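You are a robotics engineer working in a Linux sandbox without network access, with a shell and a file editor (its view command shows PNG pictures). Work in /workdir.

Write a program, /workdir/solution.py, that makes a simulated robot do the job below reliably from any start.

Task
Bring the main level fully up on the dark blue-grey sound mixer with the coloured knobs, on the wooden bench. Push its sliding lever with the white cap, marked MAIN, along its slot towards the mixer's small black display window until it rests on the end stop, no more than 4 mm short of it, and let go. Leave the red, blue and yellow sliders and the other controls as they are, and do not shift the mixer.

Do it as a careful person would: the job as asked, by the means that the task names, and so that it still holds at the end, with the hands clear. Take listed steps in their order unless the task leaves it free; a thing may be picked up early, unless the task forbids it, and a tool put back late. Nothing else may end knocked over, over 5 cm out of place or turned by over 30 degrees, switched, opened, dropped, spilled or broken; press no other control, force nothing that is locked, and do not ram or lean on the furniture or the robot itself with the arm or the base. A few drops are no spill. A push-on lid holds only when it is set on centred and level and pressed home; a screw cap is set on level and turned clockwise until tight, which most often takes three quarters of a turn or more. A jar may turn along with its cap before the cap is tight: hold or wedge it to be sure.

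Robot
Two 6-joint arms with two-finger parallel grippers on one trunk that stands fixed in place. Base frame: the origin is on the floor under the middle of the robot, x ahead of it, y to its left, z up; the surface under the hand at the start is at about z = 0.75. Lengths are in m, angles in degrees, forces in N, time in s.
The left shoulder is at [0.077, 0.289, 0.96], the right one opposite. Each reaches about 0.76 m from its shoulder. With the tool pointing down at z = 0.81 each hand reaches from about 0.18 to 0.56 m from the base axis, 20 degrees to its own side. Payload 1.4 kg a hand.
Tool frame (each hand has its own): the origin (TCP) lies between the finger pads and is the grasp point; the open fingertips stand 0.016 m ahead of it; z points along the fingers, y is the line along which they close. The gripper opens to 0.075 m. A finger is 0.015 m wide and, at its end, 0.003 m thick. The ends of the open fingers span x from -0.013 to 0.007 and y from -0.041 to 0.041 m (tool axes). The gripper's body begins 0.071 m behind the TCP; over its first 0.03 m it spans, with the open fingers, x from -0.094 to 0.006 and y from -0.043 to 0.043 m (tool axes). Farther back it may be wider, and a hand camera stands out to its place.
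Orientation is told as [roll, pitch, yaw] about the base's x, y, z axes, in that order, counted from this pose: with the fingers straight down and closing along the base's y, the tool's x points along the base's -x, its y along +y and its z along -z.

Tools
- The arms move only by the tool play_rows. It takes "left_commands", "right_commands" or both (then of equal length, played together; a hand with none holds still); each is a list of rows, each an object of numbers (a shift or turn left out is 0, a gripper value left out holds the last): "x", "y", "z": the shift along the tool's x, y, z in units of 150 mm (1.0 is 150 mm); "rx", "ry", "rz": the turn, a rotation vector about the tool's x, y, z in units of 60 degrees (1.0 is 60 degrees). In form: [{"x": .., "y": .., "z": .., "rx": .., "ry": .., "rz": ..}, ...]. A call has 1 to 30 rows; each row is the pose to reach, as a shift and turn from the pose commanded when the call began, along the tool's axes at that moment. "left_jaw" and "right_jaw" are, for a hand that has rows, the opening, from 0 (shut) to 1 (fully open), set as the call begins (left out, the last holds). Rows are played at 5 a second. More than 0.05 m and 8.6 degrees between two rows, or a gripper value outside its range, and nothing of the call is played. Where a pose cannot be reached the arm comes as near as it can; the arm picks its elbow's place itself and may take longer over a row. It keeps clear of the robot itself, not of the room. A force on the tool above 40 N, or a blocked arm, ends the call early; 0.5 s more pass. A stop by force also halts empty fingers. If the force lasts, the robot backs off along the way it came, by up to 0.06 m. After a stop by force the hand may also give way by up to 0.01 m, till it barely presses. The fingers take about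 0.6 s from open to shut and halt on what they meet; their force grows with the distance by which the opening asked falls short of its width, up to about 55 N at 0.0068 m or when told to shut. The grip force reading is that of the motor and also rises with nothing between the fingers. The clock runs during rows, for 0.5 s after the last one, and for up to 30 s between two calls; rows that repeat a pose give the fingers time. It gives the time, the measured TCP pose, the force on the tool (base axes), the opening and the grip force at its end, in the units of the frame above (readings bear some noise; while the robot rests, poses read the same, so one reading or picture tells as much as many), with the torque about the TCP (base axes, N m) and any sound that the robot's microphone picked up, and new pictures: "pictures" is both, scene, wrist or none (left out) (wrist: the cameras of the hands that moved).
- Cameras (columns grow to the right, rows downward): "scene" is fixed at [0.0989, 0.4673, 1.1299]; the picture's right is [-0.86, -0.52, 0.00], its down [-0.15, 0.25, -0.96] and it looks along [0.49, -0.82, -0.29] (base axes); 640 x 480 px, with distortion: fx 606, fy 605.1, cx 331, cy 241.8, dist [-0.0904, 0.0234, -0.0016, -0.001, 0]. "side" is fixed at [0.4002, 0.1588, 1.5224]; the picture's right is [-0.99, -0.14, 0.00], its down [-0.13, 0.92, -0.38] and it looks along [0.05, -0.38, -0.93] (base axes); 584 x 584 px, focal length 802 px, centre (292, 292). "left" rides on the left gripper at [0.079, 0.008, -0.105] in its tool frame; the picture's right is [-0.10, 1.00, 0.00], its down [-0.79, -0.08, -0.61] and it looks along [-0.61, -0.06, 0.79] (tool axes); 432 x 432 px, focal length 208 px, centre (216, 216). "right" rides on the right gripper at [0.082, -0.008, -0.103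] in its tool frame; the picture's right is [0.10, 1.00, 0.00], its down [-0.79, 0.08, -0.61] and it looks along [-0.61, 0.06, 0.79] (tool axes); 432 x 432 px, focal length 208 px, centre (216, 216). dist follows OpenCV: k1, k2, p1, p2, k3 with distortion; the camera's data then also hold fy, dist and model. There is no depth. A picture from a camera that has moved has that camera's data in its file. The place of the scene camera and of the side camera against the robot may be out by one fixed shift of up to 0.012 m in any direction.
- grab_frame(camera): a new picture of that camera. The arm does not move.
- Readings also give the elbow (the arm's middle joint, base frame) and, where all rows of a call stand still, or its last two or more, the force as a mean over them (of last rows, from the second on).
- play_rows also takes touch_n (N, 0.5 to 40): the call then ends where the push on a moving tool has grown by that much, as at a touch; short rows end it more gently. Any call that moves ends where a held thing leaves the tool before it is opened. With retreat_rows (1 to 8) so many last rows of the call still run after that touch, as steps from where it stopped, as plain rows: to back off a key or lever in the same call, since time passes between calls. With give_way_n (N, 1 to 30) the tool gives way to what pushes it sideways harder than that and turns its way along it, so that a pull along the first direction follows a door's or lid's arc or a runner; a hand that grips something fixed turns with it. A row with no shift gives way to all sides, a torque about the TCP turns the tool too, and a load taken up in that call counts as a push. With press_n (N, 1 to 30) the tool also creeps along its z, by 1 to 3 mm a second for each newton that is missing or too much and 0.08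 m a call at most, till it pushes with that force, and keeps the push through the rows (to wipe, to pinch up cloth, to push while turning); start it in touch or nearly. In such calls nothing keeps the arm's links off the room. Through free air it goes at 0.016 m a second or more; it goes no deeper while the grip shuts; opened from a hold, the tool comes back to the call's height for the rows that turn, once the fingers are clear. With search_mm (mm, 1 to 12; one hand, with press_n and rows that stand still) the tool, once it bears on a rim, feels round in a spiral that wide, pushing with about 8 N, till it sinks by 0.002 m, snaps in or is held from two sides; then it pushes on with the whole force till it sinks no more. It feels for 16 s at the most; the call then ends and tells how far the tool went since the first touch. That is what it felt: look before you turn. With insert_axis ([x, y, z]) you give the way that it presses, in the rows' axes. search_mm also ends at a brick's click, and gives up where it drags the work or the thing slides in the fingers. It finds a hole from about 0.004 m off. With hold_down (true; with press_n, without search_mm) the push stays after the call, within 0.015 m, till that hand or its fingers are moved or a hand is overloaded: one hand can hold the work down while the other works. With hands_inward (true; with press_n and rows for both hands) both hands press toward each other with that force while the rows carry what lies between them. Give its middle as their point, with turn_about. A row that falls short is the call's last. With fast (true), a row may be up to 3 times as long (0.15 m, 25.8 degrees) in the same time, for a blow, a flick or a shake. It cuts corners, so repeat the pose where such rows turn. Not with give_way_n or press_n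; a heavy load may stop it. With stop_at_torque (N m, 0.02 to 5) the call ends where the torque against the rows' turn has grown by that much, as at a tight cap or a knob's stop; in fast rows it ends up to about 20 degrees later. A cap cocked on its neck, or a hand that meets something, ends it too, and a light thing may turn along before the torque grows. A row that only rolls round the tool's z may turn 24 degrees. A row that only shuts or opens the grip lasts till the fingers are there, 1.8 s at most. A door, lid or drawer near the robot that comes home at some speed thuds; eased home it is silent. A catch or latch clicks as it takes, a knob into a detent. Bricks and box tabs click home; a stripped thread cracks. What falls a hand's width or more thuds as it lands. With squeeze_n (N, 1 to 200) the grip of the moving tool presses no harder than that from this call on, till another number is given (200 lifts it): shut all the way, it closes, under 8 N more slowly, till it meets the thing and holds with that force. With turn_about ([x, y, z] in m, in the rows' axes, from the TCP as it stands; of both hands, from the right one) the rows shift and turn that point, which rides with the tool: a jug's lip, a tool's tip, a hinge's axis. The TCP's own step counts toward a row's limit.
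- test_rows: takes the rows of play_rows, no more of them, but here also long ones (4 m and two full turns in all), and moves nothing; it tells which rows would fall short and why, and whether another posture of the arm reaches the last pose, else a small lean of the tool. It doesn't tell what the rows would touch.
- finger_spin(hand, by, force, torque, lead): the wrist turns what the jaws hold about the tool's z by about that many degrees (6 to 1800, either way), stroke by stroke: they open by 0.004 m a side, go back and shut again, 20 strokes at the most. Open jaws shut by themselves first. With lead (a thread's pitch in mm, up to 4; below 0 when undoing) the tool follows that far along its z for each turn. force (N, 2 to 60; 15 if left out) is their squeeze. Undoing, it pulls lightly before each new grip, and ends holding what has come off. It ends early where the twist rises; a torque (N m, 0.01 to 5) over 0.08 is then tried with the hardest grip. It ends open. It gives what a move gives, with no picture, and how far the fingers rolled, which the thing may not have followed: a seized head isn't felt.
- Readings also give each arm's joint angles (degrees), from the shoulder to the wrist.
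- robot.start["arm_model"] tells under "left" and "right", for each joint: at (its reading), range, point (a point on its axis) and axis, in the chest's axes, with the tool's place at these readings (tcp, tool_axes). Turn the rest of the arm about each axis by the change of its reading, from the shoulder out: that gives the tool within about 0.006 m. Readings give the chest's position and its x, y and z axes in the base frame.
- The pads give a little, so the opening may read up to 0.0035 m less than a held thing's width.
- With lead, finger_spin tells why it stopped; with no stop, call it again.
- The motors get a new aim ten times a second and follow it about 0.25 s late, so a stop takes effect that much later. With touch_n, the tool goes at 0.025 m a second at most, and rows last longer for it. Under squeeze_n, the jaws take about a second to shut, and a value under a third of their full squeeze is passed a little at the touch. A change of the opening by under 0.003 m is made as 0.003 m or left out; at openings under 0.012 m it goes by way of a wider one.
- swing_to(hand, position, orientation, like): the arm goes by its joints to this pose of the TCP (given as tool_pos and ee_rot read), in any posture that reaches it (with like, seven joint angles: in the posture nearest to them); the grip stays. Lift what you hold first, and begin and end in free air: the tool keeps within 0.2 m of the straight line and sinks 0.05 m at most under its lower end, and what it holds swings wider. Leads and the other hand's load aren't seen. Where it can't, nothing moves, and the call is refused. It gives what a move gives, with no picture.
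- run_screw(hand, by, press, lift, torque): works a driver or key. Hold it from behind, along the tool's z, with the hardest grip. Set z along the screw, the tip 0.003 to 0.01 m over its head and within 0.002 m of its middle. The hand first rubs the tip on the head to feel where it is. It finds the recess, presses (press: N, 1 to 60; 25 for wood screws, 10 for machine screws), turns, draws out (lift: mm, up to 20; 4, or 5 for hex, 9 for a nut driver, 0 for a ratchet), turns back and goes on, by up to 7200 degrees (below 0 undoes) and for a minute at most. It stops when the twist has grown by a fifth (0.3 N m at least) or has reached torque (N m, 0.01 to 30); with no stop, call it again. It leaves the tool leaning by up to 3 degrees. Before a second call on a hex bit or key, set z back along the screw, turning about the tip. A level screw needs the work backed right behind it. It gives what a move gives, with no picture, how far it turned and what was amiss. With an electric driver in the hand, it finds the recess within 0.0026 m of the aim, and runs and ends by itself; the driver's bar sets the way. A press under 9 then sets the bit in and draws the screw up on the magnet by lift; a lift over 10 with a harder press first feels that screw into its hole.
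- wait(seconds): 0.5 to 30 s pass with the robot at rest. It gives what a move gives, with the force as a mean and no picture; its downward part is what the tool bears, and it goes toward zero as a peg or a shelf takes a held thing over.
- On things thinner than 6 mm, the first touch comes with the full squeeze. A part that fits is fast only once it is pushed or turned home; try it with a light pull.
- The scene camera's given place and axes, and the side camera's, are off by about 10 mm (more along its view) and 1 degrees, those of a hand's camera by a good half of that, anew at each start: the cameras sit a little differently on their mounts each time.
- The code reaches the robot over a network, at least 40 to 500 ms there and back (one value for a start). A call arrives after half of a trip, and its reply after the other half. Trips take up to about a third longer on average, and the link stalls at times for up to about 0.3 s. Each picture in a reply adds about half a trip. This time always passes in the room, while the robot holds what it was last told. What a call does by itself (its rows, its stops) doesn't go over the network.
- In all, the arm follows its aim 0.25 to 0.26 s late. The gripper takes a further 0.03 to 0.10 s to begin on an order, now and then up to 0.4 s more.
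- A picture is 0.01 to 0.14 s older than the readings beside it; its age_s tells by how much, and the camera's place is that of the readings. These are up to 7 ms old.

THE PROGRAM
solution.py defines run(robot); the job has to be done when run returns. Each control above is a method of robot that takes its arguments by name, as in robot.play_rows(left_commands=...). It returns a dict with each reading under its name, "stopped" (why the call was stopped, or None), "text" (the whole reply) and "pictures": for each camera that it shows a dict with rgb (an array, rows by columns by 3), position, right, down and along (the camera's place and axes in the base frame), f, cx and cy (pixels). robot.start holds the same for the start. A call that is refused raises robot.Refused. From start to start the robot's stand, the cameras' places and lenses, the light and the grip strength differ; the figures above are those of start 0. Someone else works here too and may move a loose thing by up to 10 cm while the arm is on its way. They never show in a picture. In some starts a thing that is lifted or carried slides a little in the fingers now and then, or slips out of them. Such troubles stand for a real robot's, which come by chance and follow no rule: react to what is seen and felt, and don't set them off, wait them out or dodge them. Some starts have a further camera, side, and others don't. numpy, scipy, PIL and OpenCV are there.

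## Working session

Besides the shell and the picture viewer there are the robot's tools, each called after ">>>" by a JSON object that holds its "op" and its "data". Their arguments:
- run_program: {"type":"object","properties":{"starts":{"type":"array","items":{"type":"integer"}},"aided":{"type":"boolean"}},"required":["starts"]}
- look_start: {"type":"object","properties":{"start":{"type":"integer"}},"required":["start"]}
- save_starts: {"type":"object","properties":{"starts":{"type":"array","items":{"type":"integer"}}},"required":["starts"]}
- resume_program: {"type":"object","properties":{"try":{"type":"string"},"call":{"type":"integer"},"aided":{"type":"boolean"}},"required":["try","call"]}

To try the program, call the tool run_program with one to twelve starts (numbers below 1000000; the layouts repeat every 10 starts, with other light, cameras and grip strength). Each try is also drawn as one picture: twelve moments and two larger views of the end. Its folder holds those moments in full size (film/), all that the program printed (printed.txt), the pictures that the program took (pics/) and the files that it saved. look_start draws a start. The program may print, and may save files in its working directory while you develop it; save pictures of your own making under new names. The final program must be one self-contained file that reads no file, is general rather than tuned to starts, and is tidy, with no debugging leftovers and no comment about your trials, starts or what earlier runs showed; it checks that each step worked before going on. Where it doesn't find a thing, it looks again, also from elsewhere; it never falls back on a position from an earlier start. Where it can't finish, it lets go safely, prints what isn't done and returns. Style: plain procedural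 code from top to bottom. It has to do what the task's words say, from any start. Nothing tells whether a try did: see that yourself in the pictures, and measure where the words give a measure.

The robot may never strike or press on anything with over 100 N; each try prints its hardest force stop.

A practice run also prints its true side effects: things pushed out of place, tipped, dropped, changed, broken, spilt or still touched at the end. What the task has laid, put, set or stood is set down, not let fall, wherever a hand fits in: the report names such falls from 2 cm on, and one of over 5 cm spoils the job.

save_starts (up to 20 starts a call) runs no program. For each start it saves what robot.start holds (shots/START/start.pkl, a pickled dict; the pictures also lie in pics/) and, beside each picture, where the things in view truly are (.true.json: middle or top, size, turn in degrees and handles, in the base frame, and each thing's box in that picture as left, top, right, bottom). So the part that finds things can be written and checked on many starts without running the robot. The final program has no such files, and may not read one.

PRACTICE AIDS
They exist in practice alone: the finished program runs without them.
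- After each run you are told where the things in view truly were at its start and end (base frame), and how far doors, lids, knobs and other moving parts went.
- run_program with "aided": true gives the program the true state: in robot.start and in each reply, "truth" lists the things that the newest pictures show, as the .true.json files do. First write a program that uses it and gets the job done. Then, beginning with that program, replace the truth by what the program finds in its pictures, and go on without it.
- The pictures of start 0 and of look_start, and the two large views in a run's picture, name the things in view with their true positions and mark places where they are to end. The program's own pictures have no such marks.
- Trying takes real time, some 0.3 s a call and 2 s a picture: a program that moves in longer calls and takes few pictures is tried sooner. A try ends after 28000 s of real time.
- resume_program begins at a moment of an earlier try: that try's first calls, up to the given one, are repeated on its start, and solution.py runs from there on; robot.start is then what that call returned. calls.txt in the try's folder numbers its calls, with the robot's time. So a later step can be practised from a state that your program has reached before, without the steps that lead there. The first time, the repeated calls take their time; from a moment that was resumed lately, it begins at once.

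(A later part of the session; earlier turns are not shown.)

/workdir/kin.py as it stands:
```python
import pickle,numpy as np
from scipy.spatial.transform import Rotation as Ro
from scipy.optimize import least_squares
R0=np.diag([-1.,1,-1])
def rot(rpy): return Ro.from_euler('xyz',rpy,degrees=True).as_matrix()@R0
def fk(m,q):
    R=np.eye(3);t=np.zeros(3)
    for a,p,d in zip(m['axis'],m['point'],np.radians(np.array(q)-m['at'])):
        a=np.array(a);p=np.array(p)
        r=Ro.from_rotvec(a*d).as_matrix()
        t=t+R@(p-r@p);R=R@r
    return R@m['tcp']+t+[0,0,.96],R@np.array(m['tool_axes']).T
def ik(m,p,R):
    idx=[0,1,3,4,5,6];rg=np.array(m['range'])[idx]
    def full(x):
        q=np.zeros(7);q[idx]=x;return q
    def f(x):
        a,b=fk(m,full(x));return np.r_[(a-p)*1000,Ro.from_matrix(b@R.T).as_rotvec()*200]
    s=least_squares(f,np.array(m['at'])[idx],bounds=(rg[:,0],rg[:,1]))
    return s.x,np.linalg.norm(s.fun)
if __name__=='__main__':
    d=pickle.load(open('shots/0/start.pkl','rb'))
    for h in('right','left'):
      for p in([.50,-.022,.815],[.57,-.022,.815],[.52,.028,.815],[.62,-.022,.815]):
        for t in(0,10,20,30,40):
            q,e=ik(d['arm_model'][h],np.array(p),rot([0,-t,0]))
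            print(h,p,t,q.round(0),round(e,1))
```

>>> {"op": "run_program", "data": {"starts": [2,6], "aided": true}}

```text
start 2: the program ran to its end; ended at 46 s after 37 calls; force stops 0; side effects: none; picture: runs/003_start2/film.png
truly, at the start (base frame, m): main fader middle [0.467, -0.022, 0.802], slid to 0.0 (shut 0.0, open 0.06); mic fader middle [0.467, 0.122, 0.802], slid to 0.0 (shut 0.0, open 0.06); aux fader middle [0.467, 0.076, 0.802], slid to 0.0 (shut 0.0, open 0.06); tape fader middle [0.467, 0.03, 0.802], slid to 0.0 (shut 0.0, open 0.06); headphone plug middle [0.47, 0.255, 0.793], turned -90.0 degrees; headphone amplifier middle [0.47, 0.262, 0.768], turned -90.0 degrees; mic mute key middle [0.557, 0.122, 0.797], slid to -0.0 (shut 0.0, open 0.002); burn key middle [0.525, 0.232, 0.78], slid to -0.0 (shut 0.0, open 0.002); aux mute key middle [0.557, 0.076, 0.797], slid to -0.0 (shut 0.0, open 0.002); headphone cord middle [0.562, 0.191, 0.777]; tape mute key middle [0.557, 0.03, 0.797], slid to -0.0 (shut 0.0, open 0.002); tape play key middle [0.463, -0.165, 0.802], slid to -0.0 (shut 0.0, open 0.004); lid release key middle [0.522, 0.282, 0.781], slid to -0.0 (shut 0.0, open 0.002); tape stop key middle [0.463, -0.207, 0.802], slid to -0.0 (shut 0.0, open 0.004); tape rewind key middle [0.463, -0.123, 0.802], slid to -0.0 (shut 0.0, open 0.004); mixer middle [0.572, 0.05, 0.772], turned -90.0 degrees
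truly, at the end (base frame, m): main fader middle [0.467, -0.022, 0.802], slid to 0.0 (shut 0.0, open 0.06); tape fader middle [0.467, 0.03, 0.802], slid to 0.0 (shut 0.0, open 0.06); tape mute key middle [0.557, 0.03, 0.797], slid to -0.0 (shut 0.0, open 0.002); tape rewind key middle [0.463, -0.123, 0.802], slid to -0.0 (shut 0.0, open 0.004); aux fader middle [0.467, 0.076, 0.802], slid to 0.0 (shut 0.0, open 0.06); mixer middle [0.572, 0.05, 0.772], turned -90.0 degrees; tape gain knob middle [0.601, 0.03, 0.804], turned to 135.0 degrees (shut 0.0, open 270.0); aux mute key middle [0.557, 0.076, 0.797], slid to -0.0 (shut 0.0, open 0.002); tape play key middle [0.463, -0.165, 0.802], slid to -0.0 (shut 0.0, open 0.004); tape player lid middle [0.538, -0.165, 0.801], turned to -0.0 degrees (shut 0.0, open 90.0); aux gain knob middle [0.601, 0.076, 0.804], turned to 135.0 degrees (shut 0.0, open 270.0); mic fader middle [0.467, 0.122, 0.802], slid to 0.0 (shut 0.0, open 0.06); mic mute key middle [0.557, 0.122, 0.797], slid to -0.0 (shut 0.0, open 0.002); tape player middle [0.572, -0.165, 0.774], turned -90.0 degrees; mixer power switch middle [0.662, -0.023, 0.797], turned to -12.0 degrees (shut -12.0, open 12.0); mic gain knob middle [0.601, 0.122, 0.804], turned to 135.0 degrees (shut 0.0, open 270.0)
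truly, parts that move: main fader slides from 0 (shut) to 60 (open) mm: 0 at the start, 0 to 0 on the way, 0 at the end; mic fader slides from 0 (shut) to 60 (open) mm: 0 at the start, 0 to 0 on the way, 0 at the end; aux fader slides from 0 (shut) to 60 (open) mm: 0 at the start, 0 to 0 on the way, 0 at the end; tape fader slides from 0 (shut) to 60 (open) mm: 0 at the start, 0 to 0 on the way, 0 at the end; mic mute key slides from 0 (shut) to 2 (open) mm: -0 at the start, -0 to -0 on the way, -0 at the end; burn key slides from 0 (shut) to 2 (open) mm: -0 at the start, -0 to -0 on the way, -0 at the end; aux mute key slides from 0 (shut) to 2 (open) mm: -0 at the start, -0 to -0 on the way, -0 at the end; tape mute key slides from 0 (shut) to 2 (open) mm: -0 at the start, -0 to -0 on the way, -0 at the end
 [48.4, 68.5, 0.0, 19.7, 71.2, 111.6, -45.3]
sb right t 32.7 cmd [0.497 0.018 0.872] [-30.   0.  90.] err [ -2.8  -2.9 -11. ] [-28.6, 1.5, 89.8] F [5.9, 8.2, 1.0] w 0.0 None [45.7, 54.0, 0.0, 58.8, 47.4, 111.1, -48.2]
 right t 34.3 cmd [ 0.407 -0.022  0.882] [-30.   0.  90.] err [ 0.4  0.1 -5. ] [-29.0, 0.4, 90.3] F [3.5, 4.6, -0.2] w 0.0 None [50.5, 31.9, 0.0, 93.3, 35.6, 112.1, -43.7]
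sg right t 35.2 cmd [ 0.417 -0.022  0.862] [-30.   0.  90.] err [-0.6  3.1  5.2] [-30.0, -0.6, 90.1] F [-2.0, -1.0, 2.0] w 0.0 None [49.8, 33.3, 0.0, 93.7, 32.1, 112.1, -44.3]
sg right t 36.2 cmd [ 0.427 -0.022  0.852] [-30.   0.  90.] err [-1.6 -1.4  2.3] [-29.8, 0.2, 89.9] F [-5.0, -5.9, 0.5] w 0.0 None [48.7, 35.6, 0.0, 93.2, 30.6, 112.1, -45.3]
sg right t 37.2 cmd [ 0.437 -0.022  0.847] [-30.   0.  90.] err [-3.  -1.5  3.2] [-30.0, 0.1, 89.8] F [-3.6, -3.4, 0.2] w 0.0 None [47.8, 37.0, 0.0, 92.0, 30.0, 111.9, -46.2]
sg right t 38.2 cmd [ 0.447 -0.022  0.847] [-30.   0.  90.] err [-0.9  0.5  3.1] [-30.4, -0.3, 89.8] F [-2.6, -3.4, -0.1] w 0.0 None [46.8, 38.5, 0.0, 89.7, 29.9, 111.5, -47.1]
sg right t 39.2 cmd [ 0.452 -0.022  0.847] [-30.   0.  90.] err [-0.8  0.2  3.5] [-30.5, -0.4, 89.9] F [-4.3, -3.8, 0.6] w 0.0 None [46.3, 38.9, 0.0, 88.8, 29.9, 111.3, -47.7]
sg right t 40.2 cmd [ 0.457 -0.022  0.847] [-30.   0.  90.] err [-0.7  0.   3.3] [-30.4, -0.3, 89.8] F [-3.9, -4.1, 0.6] w 0.0 None [45.8, 39.7, 0.0, 87.6, 30.3, 111.2, -48.1]
sg right t 41.2 cmd [ 0.467 -0.022  0.847] [-30.   0.  90.] err [-0.4  0.1  4. ] [-30.5, -0.4, 89.8] F [-3.3, -3.8, 1.2] w 0.0 None [44.9, 41.0, 0.0, 85.2, 30.9, 110.9, -49.0]
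sg right t 42.2 cmd [ 0.487 -0.022  0.847] [-30.   0.  90.] err [-0.7 -0.1  3.3] [-30.6, -0.4, 89.8] F [-5.0, -4.3, -0.1] w 0.0 None [43.2, 44.0, 0.0, 80.3, 32.3, 110.2, -50.7]
sg right t 43.2 cmd [ 0.507 -0.022  0.847] [-30.   0.  90.] err [-1.3 -0.4  4.5] [-30.5, -0.3, 89.8] F [-4.9, -4.7, -0.5] w 0.0 None [41.6, 47.1, 0.0, 74.5, 34.5, 109.5, -52.3]
sg right t 44.2 cmd [ 0.527 -0.022  0.847] [-30.   0.  90.] err [-1.  -0.8  4.6] [-30.6, -0.4, 89.8] F [-5.1, -4.5, -0.4] w 0.0 None [40.0, 50.7, 0.0, 68.0, 36.9, 108.9, -53.8]
sg right t 45.2 cmd [ 0.517 -0.022  0.847] [-30.   0.  90.] err [-0.3 -3.8 -7.2] [-29.2, 0.7, 89.9] F [3.5, 2.6, -0.6] w 0.0 None [40.4, 50.6, 0.0, 70.4, 36.3, 109.0, -53.5]
sg right t 46.2 cmd [ 0.497 -0.022  0.847] [-30.   0.  90.] err [-1.9 -0.2 -7.1] [-29.0, 0.3, 90.3] F [5.9, 3.7, -0.7] w 0.0 None [42.3, 47.3, 0.0, 76.3, 34.3, 109.1, -51.9]

start 6: the program ran to its end; ended at 57 s after 37 calls; force stops 0; side effects: mixer is still touched; picture: runs/003_start6/film.png
truly, at the start (base frame, m): main fader middle [0.517, -0.022, 0.802], slid to 0.0 (shut 0.0, open 0.06); tape play key middle [0.513, -0.165, 0.802], slid to -0.0 (shut 0.0, open 0.004); tape rewind key middle [0.513, -0.123, 0.802], slid to -0.0 (shut 0.0, open 0.004); tape volume knob middle [0.485, -0.217, 0.779], turned to 135.0 degrees (shut 0.0, open 270.0); tape stop key middle [0.513, -0.207, 0.802], slid to -0.0 (shut 0.0, open 0.004); aux fader middle [0.517, 0.076, 0.802], slid to 0.0 (shut 0.0, open 0.06); mic fader middle [0.517, 0.122, 0.802], slid to 0.0 (shut 0.0, open 0.06); tape fader middle [0.517, 0.03, 0.802], slid to 0.0 (shut 0.0, open 0.06); tape player lid middle [0.588, -0.165, 0.801], turned to -0.0 degrees (shut 0.0, open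 90.0); low c piano key middle [0.538, -0.316, 0.78], turned to -0.0 degrees (shut 0.0, open 4.0); low d piano key middle [0.532, -0.339, 0.78], turned to -0.0 degrees (shut 0.0, open 4.0); headphone plug middle [0.52, 0.255, 0.793], turned -90.0 degrees; low c sharp piano key middle [0.566, -0.328, 0.786], turned to -0.0 degrees (shut 0.0, open 4.0); low e piano key middle [0.538, -0.363, 0.78], turned to -0.0 degrees (shut 0.0, open 4.0); tape player middle [0.622, -0.165, 0.774], turned -90.0 degrees; headphone amplifier middle [0.52, 0.262, 0.768], turned -90.0 degrees
truly, at the end (base frame, m): main fader middle [0.522, -0.022, 0.802], slid to 0.0047 (shut 0.0, open 0.06); tape rewind key middle [0.513, -0.123, 0.802], slid to -0.0 (shut 0.0, open 0.004); tape fader middle [0.517, 0.03, 0.802], slid to 0.0 (shut 0.0, open 0.06); tape play key middle [0.513, -0.165, 0.802], slid to -0.0 (shut 0.0, open 0.004); tape mute key middle [0.607, 0.03, 0.797], slid to -0.0 (shut 0.0, open 0.002); aux fader middle [0.517, 0.076, 0.802], slid to 0.0 (shut 0.0, open 0.06); tape player lid middle [0.588, -0.165, 0.801], turned to -0.0 degrees (shut 0.0, open 90.0); mixer middle [0.622, 0.05, 0.772], turned -90.0 degrees; aux mute key middle [0.607, 0.076, 0.797], slid to -0.0 (shut 0.0, open 0.002); tape gain knob middle [0.651, 0.03, 0.804], turned to 135.0 degrees (shut 0.0, open 270.0); tape stop key middle [0.513, -0.207, 0.802], slid to -0.0 (shut 0.0, open 0.004); tape player middle [0.622, -0.165, 0.774], turned -90.0 degrees; mic fader middle [0.517, 0.122, 0.802], slid to 0.0 (shut 0.0, open 0.06); tape volume knob middle [0.485, -0.217, 0.779], turned to 135.0 degrees (shut 0.0, open 270.0); aux gain knob middle [0.651, 0.076, 0.804], turned to 135.0 degrees (shut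 0.0, open 270.0); mic mute key middle [0.607, 0.122, 0.797], slid to -0.0 (shut 0.0, open 0.002)
truly, parts that move: main fader slides from 0 (shut) to 60 (open) mm: 0 at the start, 0 to 4.7 on the way, 4.7 at the end; tape play key slides from 0 (shut) to 4 (open) mm: -0 at the start, -0 to -0 on the way, -0 at the end; tape rewind key slides from 0 (shut) to 4 (open) mm: -0 at the start, -0 to -0 on the way, -0 at the end; tape volume knob turns from 0 (shut) to 270 (open) degrees: 135 at the start, 135 to 135 on the way, 135 at the end; tape stop key slides from 0 (shut) to 4 (open) mm: -0 at the start, -0 to -0 on the way, -0 at the end; aux fader slides from 0 (shut) to 60 (open) mm: 0 at the start, 0 to 0 on the way, 0 at the end; mic fader slides from 0 (shut) to 60 (open) mm: 0 at the start, 0 to 0 on the way, 0 at the end; tape fader slides from 0 (shut) to 60 (open) mm: 0 at the start, 0 to 0 on the way, 0 at the end
t 38.9 cmd [0.547 0.018 0.872] [-30.   0.  90.] err [-31.3 -19.  -28.9] [-25.9, -16.1, 60.7] F [5.7, 7.1, 0.0] w 0.0 None [40.5, 55.5, 0.0, 57.9, 42.5, 108.9, -20.6]
 right t 40.8 cmd [ 0.457 -0.022  0.882] [-30.   0.  90.] err [-41.3  22.7 -38. ] [-25.4, -15.1, 60.9] F [3.5, 4.4, -0.6] w 0.0 None [48.9, 39.7, 0.0, 85.7, 34.4, 111.8, -12.4]
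sg right t 42.0 cmd [ 0.467 -0.022  0.862] [-30.   0.  90.] err [-42.3  25.  -27.6] [-25.9, -16.4, 60.8] F [-5.1, -3.1, 1.1] w 0.0 None [48.3, 41.2, 0.0, 85.8, 31.4, 111.8, -12.9]
sg right t 43.3 cmd [ 0.477 -0.022  0.852] [-30.   0.  90.] err [-43.5  19.2 -30.5] [-26.1, -15.6, 60.6] F [-3.7, -2.8, -0.7] w 0.0 None [47.2, 43.4, 0.0, 85.2, 30.1, 111.8, -13.9]
sg right t 44.7 cmd [ 0.487 -0.022  0.847] [-30.   0.  90.] err [-42.6  16.6 -29.4] [-26.3, -15.9, 60.6] F [-4.0, -3.8, 1.4] w 0.0 None [46.0, 44.6, 0.0, 84.2, 29.2, 111.5, -15.1]
sg right t 46.0 cmd [ 0.497 -0.022  0.847] [-30.   0.  90.] err [-43.9  12.7 -29.6] [-26.3, -16.0, 60.6] F [-3.5, -3.3, 0.5] w 0.0 None [44.9, 45.1, 0.0, 83.3, 29.0, 111.1, -16.2]
sg right t 47.3 cmd [ 0.502 -0.022  0.847] [-30.   0.  90.] err [-44.9  10.7 -30.2] [-26.3, -16.0, 60.6] F [-5.4, -3.7, 0.3] w 0.0 None [44.4, 45.5, 0.0, 82.8, 29.0, 110.9, -16.8]
sg right t 48.6 cmd [ 0.507 -0.022  0.847] [-30.   0.  90.] err [-44.7   8.7 -29.4] [-26.4, -16.2, 60.6] F [-2.7, -2.1, 0.9] w 0.0 None [43.7, 45.7, 0.0, 82.2, 28.9, 110.7, -17.4]
sg right t 49.9 cmd [ 0.517 -0.022  0.847] [-30.   0.  90.] err [-46.    3.9 -31.5] [-26.4, -16.0, 60.6] F [-4.3, -3.8, 1.2] w 0.0 None [42.6, 46.6, 0.0, 81.2, 28.8, 110.3, -18.5]
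sg right t 51.2 cmd [ 0.537 -0.022  0.847] [-30.   0.  90.] err [-52.7  -2.5 -29.8] [-25.9, -16.1, 60.9] F [-5.5, -4.1, 2.1] w 0.0 None [40.8, 47.4, 0.0, 79.2, 29.4, 108.9, -20.5]
sg right t 52.5 cmd [ 0.557 -0.022  0.847] [-30.   0.  90.] err [-52.6 -13.3 -28.8] [-25.7, -16.4, 60.7] F [-4.0, -3.3, 1.5] w 0.0 None [38.2, 49.0, 0.0, 76.2, 30.0, 107.7, -22.7]
sg right t 53.8 cmd [ 0.577 -0.022  0.847] [-30.   0.  90.] err [-55.1 -21.2 -30.5] [-26.0, -16.2, 60.8] F [-4.7, -2.5, 2.1] w 0.0 None [36.3, 51.1, 0.0, 72.7, 30.7, 107.1, -24.6]
sg right t 55.1 cmd [ 0.567 -0.022  0.847] [-30.   0.  90.] err [-45.1 -18.3 -30.8] [-26.8, -16.7, 60.9] F [4.2, 2.1, 2.4] w 0.0 None [36.7, 51.1, 0.0, 73.1, 29.7, 107.8, -24.4]
sg right t 56.5 cmd [ 0.547 -0.022  0.847] [-30.   0.  90.] err [-34.3 -13.9 -29.7] [-28.5, -16.8, 60.6] F [5.7, 2.9, 0.7] w 0.0 None [38.3, 49.8, 0.0, 75.9, 28.0, 110.2, -22.8]
```

```bash
cd /workdir; cat > show.py <<'E'
import pickle,cv2,numpy as np,sys
L=pickle.load(open(sys.argv[1]+'/log.pkl','rb'))
idx=[int(a) for a in sys.argv[2:]] or range(len(L))
ims=[]
for i in idx:
    r=L[i]
    for c in('right','left'):
      if c in r['pictures']:
        im=r['pictures'][c]['rgb'][:,:,::-1].copy(); cv2.putText(im,f"{i} {r['tag']}",(5,25),0,0.8,(0,255,0),2); ims.append(im)
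while len(ims)%4: ims.append(ims[0]*0)
cv2.imwrite('view/a.png',np.vstack([np.hstack(ims[i:i+4]) for i in range(0,len(ims),4)]))
E
python3 -c "
import pickle
for d in('003_start2','003_start6'):
  L=pickle.load(open(f'runs/{d}/log.pkl','rb'))
  for i,r in enumerate(L):
    for l in r['text'].split('\n'):
        if 'reach' in l: print(d,i,r['tag'],l)
"; cut -c1-150 runs/003_start2/printed.txt | head -24;  cut -c1-150 runs/003_start6/printed.txt | head -24; python3 show.py runs/003_start2 1 3 5 6 7 8 13 19 22 23 28 34
```

```text
003_start6 6 a right hand out of reach, approached as far as the arm can: row 5 (row 5: the arm can't take that pose from this posture; short by 0.019 m and 0.0 degrees)
003_start6 22 sa right hand out of reach, approached as far as the arm can: row 10 (row 10: the arm can't take that pose from this posture; short by 0.004 m and 3.0 degrees)
 left t 2.4 cmd [0.24 0.3  0.95] [0. 0. 0.] err [ 1.5 -0.6 -1.5] [0.5, -0.1, 0.0] F [3.4, -0.1, 1.1] w 0.075 None [0.6, -9.9, 0.0, 120.7, 69.1, 90.5, 
open right t 4.0 cmd [ 0.27 -0.2   0.88] [0. 0. 0.] err [0.  1.  0.8] [0.1, 0.4, -0.2] F [3.0, 1.7, 1.1] w 0.075 None [21.5, 5.3, 0.0, 122.4, 52.7, 89
half right t 5.6 cmd [ 0.27 -0.2   0.88] [0. 0. 0.] err [-0.5  1.1  0.3] [0.0, 0.5, -0.1] F [3.1, 0.3, 0.7] w 0.038 None [21.6, 5.3, 0.0, 122.5, 52.6,
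shut right t 7.2 cmd [ 0.27 -0.2   0.88] [0. 0. 0.] err [-0.4  1.   0.3] [0.0, 0.4, -0.1] F [2.1, 0.4, 0.7] w 0.0 None [21.6, 5.3, 0.0, 122.5, 52.6, 8
survey right t 9.9 cmd [ 0.45 -0.05  0.97] [  0. -30.   0.] err [-0.5 -0.4  0.1] [0.5, -30.0, -0.2] F [-4.0, -2.8, -2.3] w 0.0 None [35.8, 27.2, 0.0, 
a right t 11.5 cmd [0.497 0.018 0.922] [  0. -30.   0.] err [2.2 0.4 4.6] [0.8, -30.2, -0.1] F [-6.7, -6.1, -2.0] w 0.0 None [38.8, 50.4, 0.0, 46.3, 5
b right t 12.7 cmd [ 0.517 -0.002  0.872] [  0. -30.   0.] err [1.3 1.8 8. ] [0.5, -30.6, -0.5] F [0.1, 1.1, 1.3] w 0.0 None [36.0, 50.8, 0.0, 56.3, 4
c right t 13.9 cmd [ 0.537 -0.022  0.862] [  0. -30.   0.] err [-2.1 -0.5  2.7] [-0.2, -29.8, -0.1] F [-5.5, -2.8, 0.6] w 0.0 None [32.9, 52.5, 0.0, 5
 right t 15.7 cmd [ 0.407 -0.022  0.882] [  0. -30.   0.] err [-0.   0.2 -5. ] [-0.4, -29.0, 0.5] F [4.2, 5.4, 0.4] w 0.0 None [42.5, 28.5, 0.0, 93.7,
g right t 16.7 cmd [ 0.417 -0.022  0.862] [  0. -30.   0.] err [0.6 3.  6.9] [0.8, -30.4, -0.4] F [-1.9, -1.2, 2.3] w 0.0 None [41.8, 29.8, 0.0, 94.1,
g right t 17.7 cmd [ 0.427 -0.022  0.852] [  0. -30.   0.] err [-3.4 -1.6  1.2] [-0.3, -29.7, 0.0] F [-3.3, -2.1, -1.2] w 0.0 None [41.0, 32.2, 0.0, 9
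g right t 18.7 cmd [ 0.437 -0.022  0.847] [  0. -30.   0.] err [-2.6 -0.8  2.4] [-0.2, -29.9, -0.1] F [-4.0, -2.4, 0.3] w 0.0 None [40.1, 34.1, 0.0, 9
g right t 19.7 cmd [ 0.447 -0.022  0.847] [  0. -30.   0.] err [ 0.1 -0.5  3.2] [0.2, -30.4, -0.3] F [-4.6, -3.3, 1.0] w 0.0 None [39.1, 35.6, 0.0, 89
g right t 20.7 cmd [ 0.452 -0.022  0.847] [  0. -30.   0.] err [-0.1  0.7  2.8] [0.3, -30.5, -0.3] F [-3.5, -3.7, 1.3] w 0.0 None [38.8, 36.4, 0.0, 88
g right t 21.7 cmd [ 0.457 -0.022  0.847] [  0. -30.   0.] err [0.9 0.4 3.1] [0.4, -30.5, -0.4] F [-4.6, -2.9, 0.2] w 0.0 None [38.3, 37.3, 0.0, 86.7,
g right t 22.7 cmd [ 0.467 -0.022  0.847] [  0. -30.   0.] err [-0.7  0.2  2.7] [0.3, -30.5, -0.4] F [-3.4, -3.3, 0.3] w 0.0 None [37.6, 38.7, 0.0, 84
g right t 23.7 cmd [ 0.487 -0.022  0.847] [  0. -30.   0.] err [-0.5  0.3  2.8] [0.3, -30.5, -0.4] F [-2.0, -0.6, -0.9] w 0.0 None [36.2, 42.2, 0.0, 7
g right t 24.7 cmd [ 0.507 -0.022  0.847] [  0. -30.   0.] err [ 0.5 -0.1  2.8] [0.4, -30.6, -0.4] F [-6.0, -3.5, -0.5] w 0.0 None [34.7, 46.0, 0.0, 7
g right t 25.7 cmd [ 0.527 -0.022  0.847] [  0. -30.   0.] err [0.2 0.  3.6] [0.3, -30.5, -0.3] F [-2.7, -1.4, 1.1] w 0.0 None [33.4, 50.2, 0.0, 64.1,
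g right t 26.7 cmd [ 0.517 -0.022  0.847] [  0. -30.   0.] err [ -0.9  -3.7 -11.2] [-0.9, -28.8, 0.4] F [2.1, 0.9, -0.5] w 0.0 None [33.7, 50.2, 0.0, 
g right t 27.7 cmd [ 0.497 -0.022  0.847] [  0. -30.   0.] err [-0.9  0.4 -5.7] [-0.3, -29.0, 0.5] F [5.0, 3.8, -0.8] w 0.0 None [35.3, 45.9, 0.0, 73.
sa right t 31.5 cmd [0.497 0.058 0.912] [-30.   0.  90.] err [-0.3 -1.8 -2. ] [-29.5, -0.2, 89.8] F [-3.6, -4.9, -1.2] w 0.0 None [48.4, 68.5, 0.0, 19
sb right t 32.7 cmd [0.497 0.018 0.872] [-30.   0.  90.] err [ -2.8  -2.9 -11. ] [-28.6, 1.5, 89.8] F [5.9, 8.2, 1.0] w 0.0 None [45.7, 54.0, 0.0, 58.
 right t 34.3 cmd [ 0.407 -0.022  0.882] [-30.   0.  90.] err [ 0.4  0.1 -5. ] [-29.0, 0.4, 90.3] F [3.5, 4.6, -0.2] w 0.0 None [50.5, 31.9, 0.0, 93.3
 left t 2.5 cmd [0.24 0.3  0.95] [0. 0. 0.] err [ 0.4  0.9 -0.3] [0.6, 0.4, 0.1] F [3.1, 0.1, 1.4] w 0.0749 None [0.2, -9.7, 0.0, 120.4, 69.7, 90.6, 0
open right t 4.3 cmd [ 0.27 -0.2   0.88] [0. 0. 0.] err [ 0.1  1.6 -0.6] [0.0, 0.3, -0.2] F [2.9, 1.9, 0.3] w 0.0749 None [21.7, 5.3, 0.0, 122.6, 52.3
half right t 6.2 cmd [ 0.27 -0.2   0.88] [0. 0. 0.] err [-0.4  1.2 -0.6] [0.0, 0.4, -0.2] F [0.4, 0.9, -0.7] w 0.0381 None [21.7, 5.3, 0.0, 122.6, 52.
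shut right t 8.3 cmd [ 0.27 -0.2   0.88] [0. 0. 0.] err [ 0.3  1.3 -0.3] [0.1, 0.1, -0.2] F [1.2, 0.6, 0.2] w 0.0 None [21.7, 5.1, 0.0, 122.7, 52.3, 8
survey right t 11.8 cmd [ 0.45 -0.05  0.97] [  0. -30.   0.] err [-1.1 -1.   2.6] [0.6, -30.0, -0.1] F [-5.6, -5.1, -1.4] w 0.0 None [35.7, 27.0, 0.0,
a right t 13.7 cmd [0.547 0.018 0.922] [  0. -30.   0.] err [-15.7 -10.7   6.1] [0.2, -29.6, 0.1] F [-3.3, -2.9, 0.3] w 0.0 None [35.6, 65.2, 0.0, 17.
b right t 15.2 cmd [ 0.567 -0.002  0.872] [  0. -30.   0.] err [-15.   -9.8   1.7] [-0.5, -29.6, 0.1] F [7.6, 4.5, 1.3] w 0.0 None [32.9, 60.8, 0.0, 3
c right t 16.5 cmd [ 0.587 -0.022  0.862] [  0. -30.   0.] err [-15.2 -11.   11.6] [-0.1, -30.4, -0.3] F [-11.5, -6.4, -2.0] w 0.0 None [29.9, 61.5, 0
 right t 18.6 cmd [ 0.457 -0.022  0.882] [  0. -30.   0.] err [-15.4 -10.5   1.1] [-0.4, -29.1, 0.4] F [4.7, 4.2, 0.4] w 0.0 None [38.4, 31.9, 0.0, 87
g right t 19.8 cmd [ 0.467 -0.022  0.862] [  0. -30.   0.] err [-15.2  -8.   13.6] [0.6, -30.5, -0.2] F [-2.2, -0.7, 0.3] w 0.0 None [37.9, 33.2, 0.0,
g right t 21.1 cmd [ 0.477 -0.022  0.852] [  0. -30.   0.] err [-17.7 -12.    8. ] [-0.4, -29.8, 0.1] F [-3.3, -3.3, 0.0] w 0.0 None [37.0, 35.9, 0.0,
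g right t 22.4 cmd [ 0.487 -0.022  0.847] [  0. -30.   0.] err [-16.6 -11.7   9.1] [-0.4, -30.0, -0.1] F [-4.7, -2.8, -0.3] w 0.0 None [36.2, 37.9, 0.
g right t 23.8 cmd [ 0.497 -0.022  0.847] [  0. -30.   0.] err [-15.  -10.    9.7] [0.1, -30.6, -0.2] F [-8.1, -6.3, 0.0] w 0.0 None [35.5, 39.6, 0.0,
g right t 25.1 cmd [ 0.502 -0.022  0.847] [  0. -30.   0.] err [-14.5  -9.8  10.5] [0.1, -30.7, -0.3] F [-2.8, -1.7, 0.4] w 0.0 None [35.2, 40.4, 0.0,
g right t 26.4 cmd [ 0.507 -0.022  0.847] [  0. -30.   0.] err [-14.2  -9.6  10.6] [0.1, -30.7, -0.3] F [-4.4, -3.0, -0.7] w 0.0 None [34.8, 41.4, 0.0
g right t 27.7 cmd [ 0.517 -0.022  0.847] [  0. -30.   0.] err [-14.2  -9.7  10.6] [0.1, -30.7, -0.3] F [-4.5, -2.8, -0.8] w 0.0 None [34.1, 43.3, 0.0
g right t 29.0 cmd [ 0.537 -0.022  0.847] [  0. -30.   0.] err [-14.5  -9.8  11.2] [0.1, -30.7, -0.3] F [-6.2, -3.6, 0.3] w 0.0 None [32.8, 47.2, 0.0,
g right t 30.4 cmd [ 0.557 -0.022  0.847] [  0. -30.   0.] err [-14.4 -10.1  13. ] [0.2, -30.8, -0.3] F [-4.4, -2.1, 0.3] w 0.0 None [31.6, 51.8, 0.0,
g right t 31.7 cmd [ 0.577 -0.022  0.847] [  0. -30.   0.] err [-14.1  -9.7  11.4] [0.1, -30.8, -0.3] F [-6.8, -4.6, -1.1] w 0.0 None [30.5, 57.6, 0.0
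g right t 33.0 cmd [ 0.567 -0.022  0.847] [  0. -30.   0.] err [-16.2 -13.9  -5.1] [-1.2, -28.7, 0.5] F [5.2, 3.5, -1.2] w 0.0 None [30.8, 56.8, 0.0, 
g right t 34.3 cmd [ 0.547 -0.022  0.847] [  0. -30.   0.] err [-14.9 -12.7   0.9] [-0.5, -29.2, 0.4] F [5.7, 3.3, 0.4] w 0.0 None [31.8, 51.1, 0.0, 6
sa right t 37.3 cmd [0.547 0.058 0.912] [-30.   0.  90.] err [-15.5 -40.6 -17.4] [-25.5, -16.3, 60.2] F [-0.9, -1.8, -0.2] w 0.0 None [40.8, 70.6, 0.0
sb right t 38.9 cmd [0.547 0.018 0.872] [-30.   0.  90.] err [-31.3 -19.  -28.9] [-25.9, -16.1, 60.7] F [5.7, 7.1, 0.0] w 0.0 None [40.5, 55.5, 0.0, 5
 right t 40.8 cmd [ 0.457 -0.022  0.882] [-30.   0.  90.] err [-41.3  22.7 -38. ] [-25.4, -15.1, 60.9] F [3.5, 4.4, -0.6] w 0.0 None [48.9, 39.7, 0.0,
```

View /workdir/view/a.png

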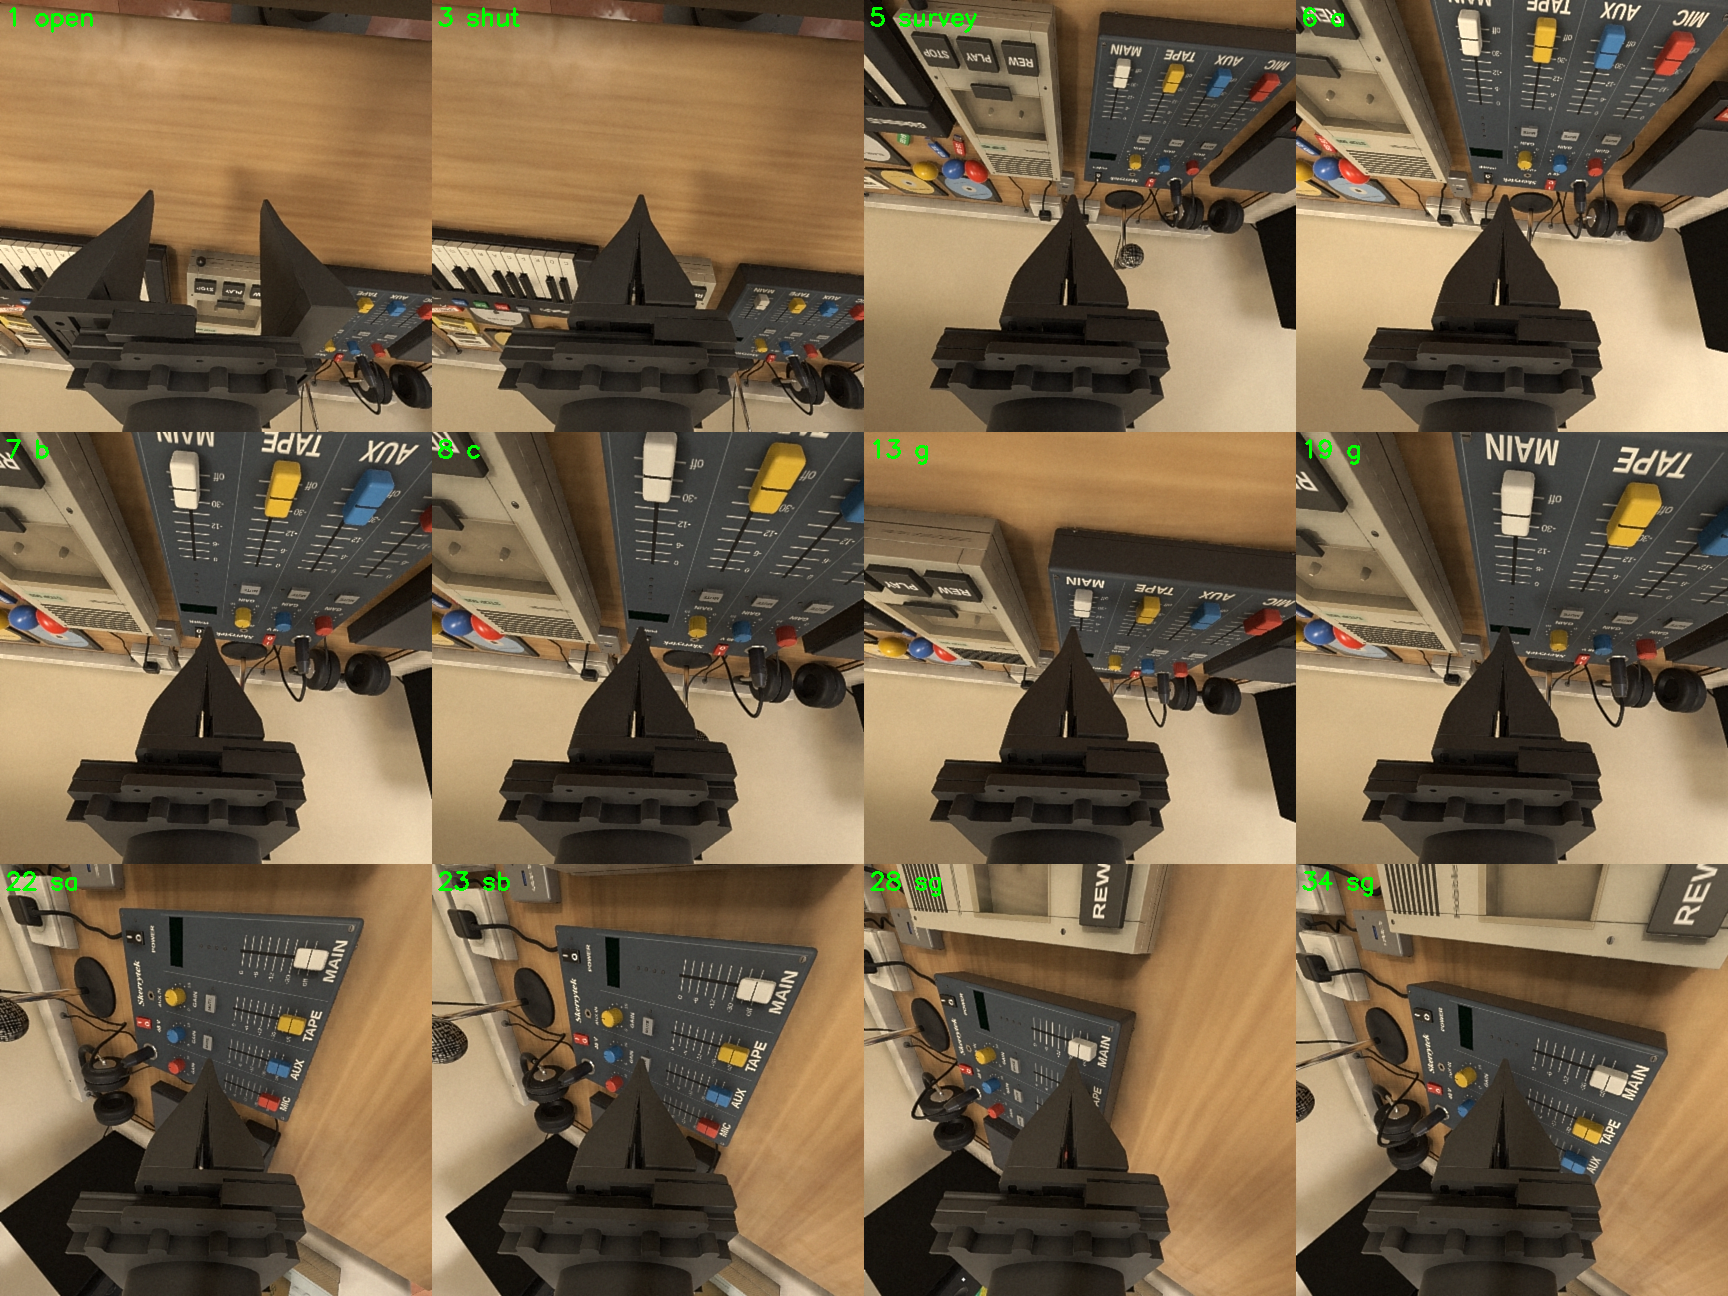

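```bash
cd /workdir; python3 -c "
import pickle,cv2,numpy as np
from kin import *
np.set_printoptions(precision=2,suppress=True,linewidth=200)
L=pickle.load(open('runs/003_start2/log.pkl','rb'))
m=pickle.load(open('shots/2/start.pkl','rb'))['arm_model']['right']
for r in L:
    if r['hand']!='right':continue
    q=np.array(r['right_joint angles']); p,R=fk(m,q)
    off=np.array(r['right_tool_pos'])-p
    qc,e=ik(m,r['cmd'][0]-off,r['cmd'][1])
    print(r['tag'].ljust(7),q[[0,1,3,4,5,6]],'meas-cmd',q[[0,1,3,4,5,6]]-qc,'fk off',off*1000)
cv2.imwrite('view/a.png',np.vstack([np.hstack([cv2.resize(L[i]['pictures']['right']['rgb'][175:255,130:290,::-1],None,fx=6,fy=6,interpolation=cv2.INTER_CUBIC) for i in row]) for row in [(1,2),(3,13)]]))
cv2.imwrite('view/b.png',cv2.resize(L[4]['pictures']['side']['rgb'][80:400,0:320,::-1],None,fx=4,fy=4,interpolation=cv2.INTER_CUBIC))
"
```

```text
open    [ 21.5   5.3 122.4  52.7  89.8  21.7] meas-cmd [ 0.05  0.38 -0.53  0.55 -0.2   0.24] fk off [0.01 0.2  0.26]
half    [ 21.6   5.3 122.5  52.6  89.8  21.7] meas-cmd [ 0.12  0.34 -0.36  0.43 -0.2   0.21] fk off [-0.15 -0.    0.16]
shut    [ 21.6   5.3 122.5  52.6  89.9  21.7] meas-cmd [ 0.15  0.35 -0.38  0.43 -0.1   0.25] fk off [-0.16  0.17  0.19]
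survey  [ 35.8  27.2  74.6  52.8 106.6  32.1] meas-cmd [-0.17 -0.51  0.79 -0.63 -0.48 -0.06] fk off [ 0.06 -0.29 -0.45]
a       [ 38.8  50.4  46.3  58.5 107.8  34.8] meas-cmd [-0.27 -0.02 -0.9   0.27 -0.57 -0.31] fk off [0.24 0.05 0.42]
b       [ 36.   50.8  56.3  47.2 107.2  32.4] meas-cmd [ 0.1  -0.35 -0.99  0.71  0.15  0.31] fk off [ 0.17 -0.07  0.12]
c       [ 32.9  52.5  56.4  45.5 105.9  29.4] meas-cmd [ 0.12 -0.39  0.04  0.65  0.2   0.24] fk off [-0.12 -0.25 -0.48]
        [ 42.5  28.5  93.7  35.7 109.2  38.3] meas-cmd [-0.19  1.09 -0.75  0.56 -0.61 -0.32] fk off [ 0.43 -0.1   0.2 ]
g       [ 41.8  29.8  94.1  32.1 109.2  37.9] meas-cmd [ 0.14 -0.59 -0.59  0.52 -0.21  0.28] fk off [-0.19  0.24  0.02]
g       [ 41.   32.2  93.9  30.8 109.2  37. ] meas-cmd [ 0.16 -0.49  0.38  0.61  0.12  0.17] fk off [ 0.19 -0.15  0.05]
g       [ 40.1  34.1  91.9  30.5 109.   36.3] meas-cmd [ 0.21 -0.46  0.09  0.77  0.3   0.39] fk off [0.06 0.58 0.28]
g       [ 39.1  35.6  89.5  30.4 108.6  35.3] meas-cmd [ 0.01 -0.58  0.31 -0.09  0.23  0.17] fk off [-0.05  0.2   0.41]
g       [ 38.8  36.4  88.2  30.7 108.4  35. ] meas-cmd [ 0.12 -0.51  0.31 -0.24  0.19  0.26] fk off [ 0.06  0.31 -0.02]
g       [ 38.3  37.3  86.7  31.  108.2  34.5] meas-cmd [ 0.01 -0.52  0.32 -0.41  0.16  0.14] fk off [-0.31 -0.04  0.03]
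g       [ 37.6  38.7  84.4  31.8 107.9  33.9] meas-cmd [ 0.11 -0.71  0.72 -0.49  0.19  0.3 ] fk off [-0.21  0.21 -0.11]
g       [ 36.2  42.2  78.4  33.8 107.3  32.6] meas-cmd [ 0.09 -0.78  0.88 -0.69  0.17  0.31] fk off [-0.04 -0.61 -0.35]
g       [ 34.7  46.   71.8  36.1 106.7  31.1] meas-cmd [ 0.   -0.75  0.89 -0.85  0.17  0.15] fk off [ 0.02 -0.27 -0.4 ]
g       [ 33.4  50.2  64.1  39.4 106.1  29.9] meas-cmd [ 0.02 -0.75  0.7  -0.51  0.13  0.18] fk off [ 0.19  0.1  -0.26]
g       [ 33.7  50.2  67.1  38.5 106.2  30.1] meas-cmd [-0.27  1.38 -0.28  0.29 -0.02 -0.17] fk off [-0.19  0.33  0.3 ]
g       [ 35.3  45.9  73.6  36.2 106.3  31.4] meas-cmd [-0.06  1.08 -0.87  0.71 -0.52 -0.18] fk off [-0.02 -0.13  0.3 ]
sa      [ 48.4  68.5  19.7  71.2 111.6 -45.3] meas-cmd [-0.22 -1.66  3.6  -1.65 -0.43  0.18] fk off [-0.1   0.41 -0.29]
sb      [ 45.7  54.   58.8  47.4 111.1 -48.2] meas-cmd [ 0.02  1.69 -1.01  1.49  0.14  0.23] fk off [ 0.08 -0.05 -0.12]
        [ 50.5  31.9  93.3  35.6 112.1 -43.7] meas-cmd [-0.23  0.99 -0.73  0.61 -0.67 -0.35] fk off [ 0.27 -0.18  0.1 ]
sg      [ 49.8  33.3  93.7  32.1 112.1 -44.3] meas-cmd [ 0.22 -0.44 -0.61  0.68 -0.27  0.21] fk off [-0.18  0.37 -0.44]
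sg      [ 48.7  35.6  93.2  30.6 112.1 -45.3] meas-cmd [ 0.04 -0.44  0.11  0.61  0.05  0.15] fk off [-0.06 -0.51 -0.25]
sg      [ 47.8  37.   92.   30.  111.9 -46.2] meas-cmd [ 0.21 -0.74  0.45  0.57  0.24  0.31] fk off [-0.32  0.07 -0.12]
sg      [ 46.8  38.5  89.7  29.9 111.5 -47.1] meas-cmd [ 0.16 -0.51  0.19  0.04  0.18  0.37] fk off [-0.06  0.3   0.26]
sg      [ 46.3  38.9  88.8  29.9 111.3 -47.7] meas-cmd [ 0.12 -0.8   0.69 -0.49  0.16  0.23] fk off [-0.38 -0.07 -0.61]
sg      [ 45.8  39.7  87.6  30.3 111.2 -48.1] meas-cmd [ 0.11 -0.65  0.47 -0.25  0.24  0.32] fk off [-0.31  0.39 -0.09]
sg      [ 44.9  41.   85.2  30.9 110.9 -49. ] meas-cmd [ 0.11 -0.77  0.59 -0.43  0.28  0.3 ] fk off [-0.4   0.24 -0.38]
sg      [ 43.2  44.   80.3  32.3 110.2 -50.7] meas-cmd [ 0.1  -0.75  0.73 -0.52  0.22  0.27] fk off [-0.01  0.34  0.3 ]
sg      [ 41.6  47.1  74.5  34.5 109.5 -52.3] meas-cmd [ 0.09 -1.02  0.95 -0.44  0.15  0.23] fk off [-0.18  0.01  0.3 ]
sg      [ 40.   50.7  68.   36.9 108.9 -53.8] meas-cmd [ 0.04 -1.06  1.06 -0.52  0.17  0.22] fk off [-0.28  0.27  0.33]
sg      [ 40.4  50.6  70.4  36.3 109.  -53.5] meas-cmd [-0.29  0.75  0.09  0.11 -0.02 -0.18] fk off [-0.41  0.34 -0.22]
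sg      [ 42.3  47.3  76.3  34.3 109.1 -51.9] meas-cmd [-0.03  0.86 -0.28  0.44 -0.57 -0.17] fk off [-0.01 -0.14  0.34]
```

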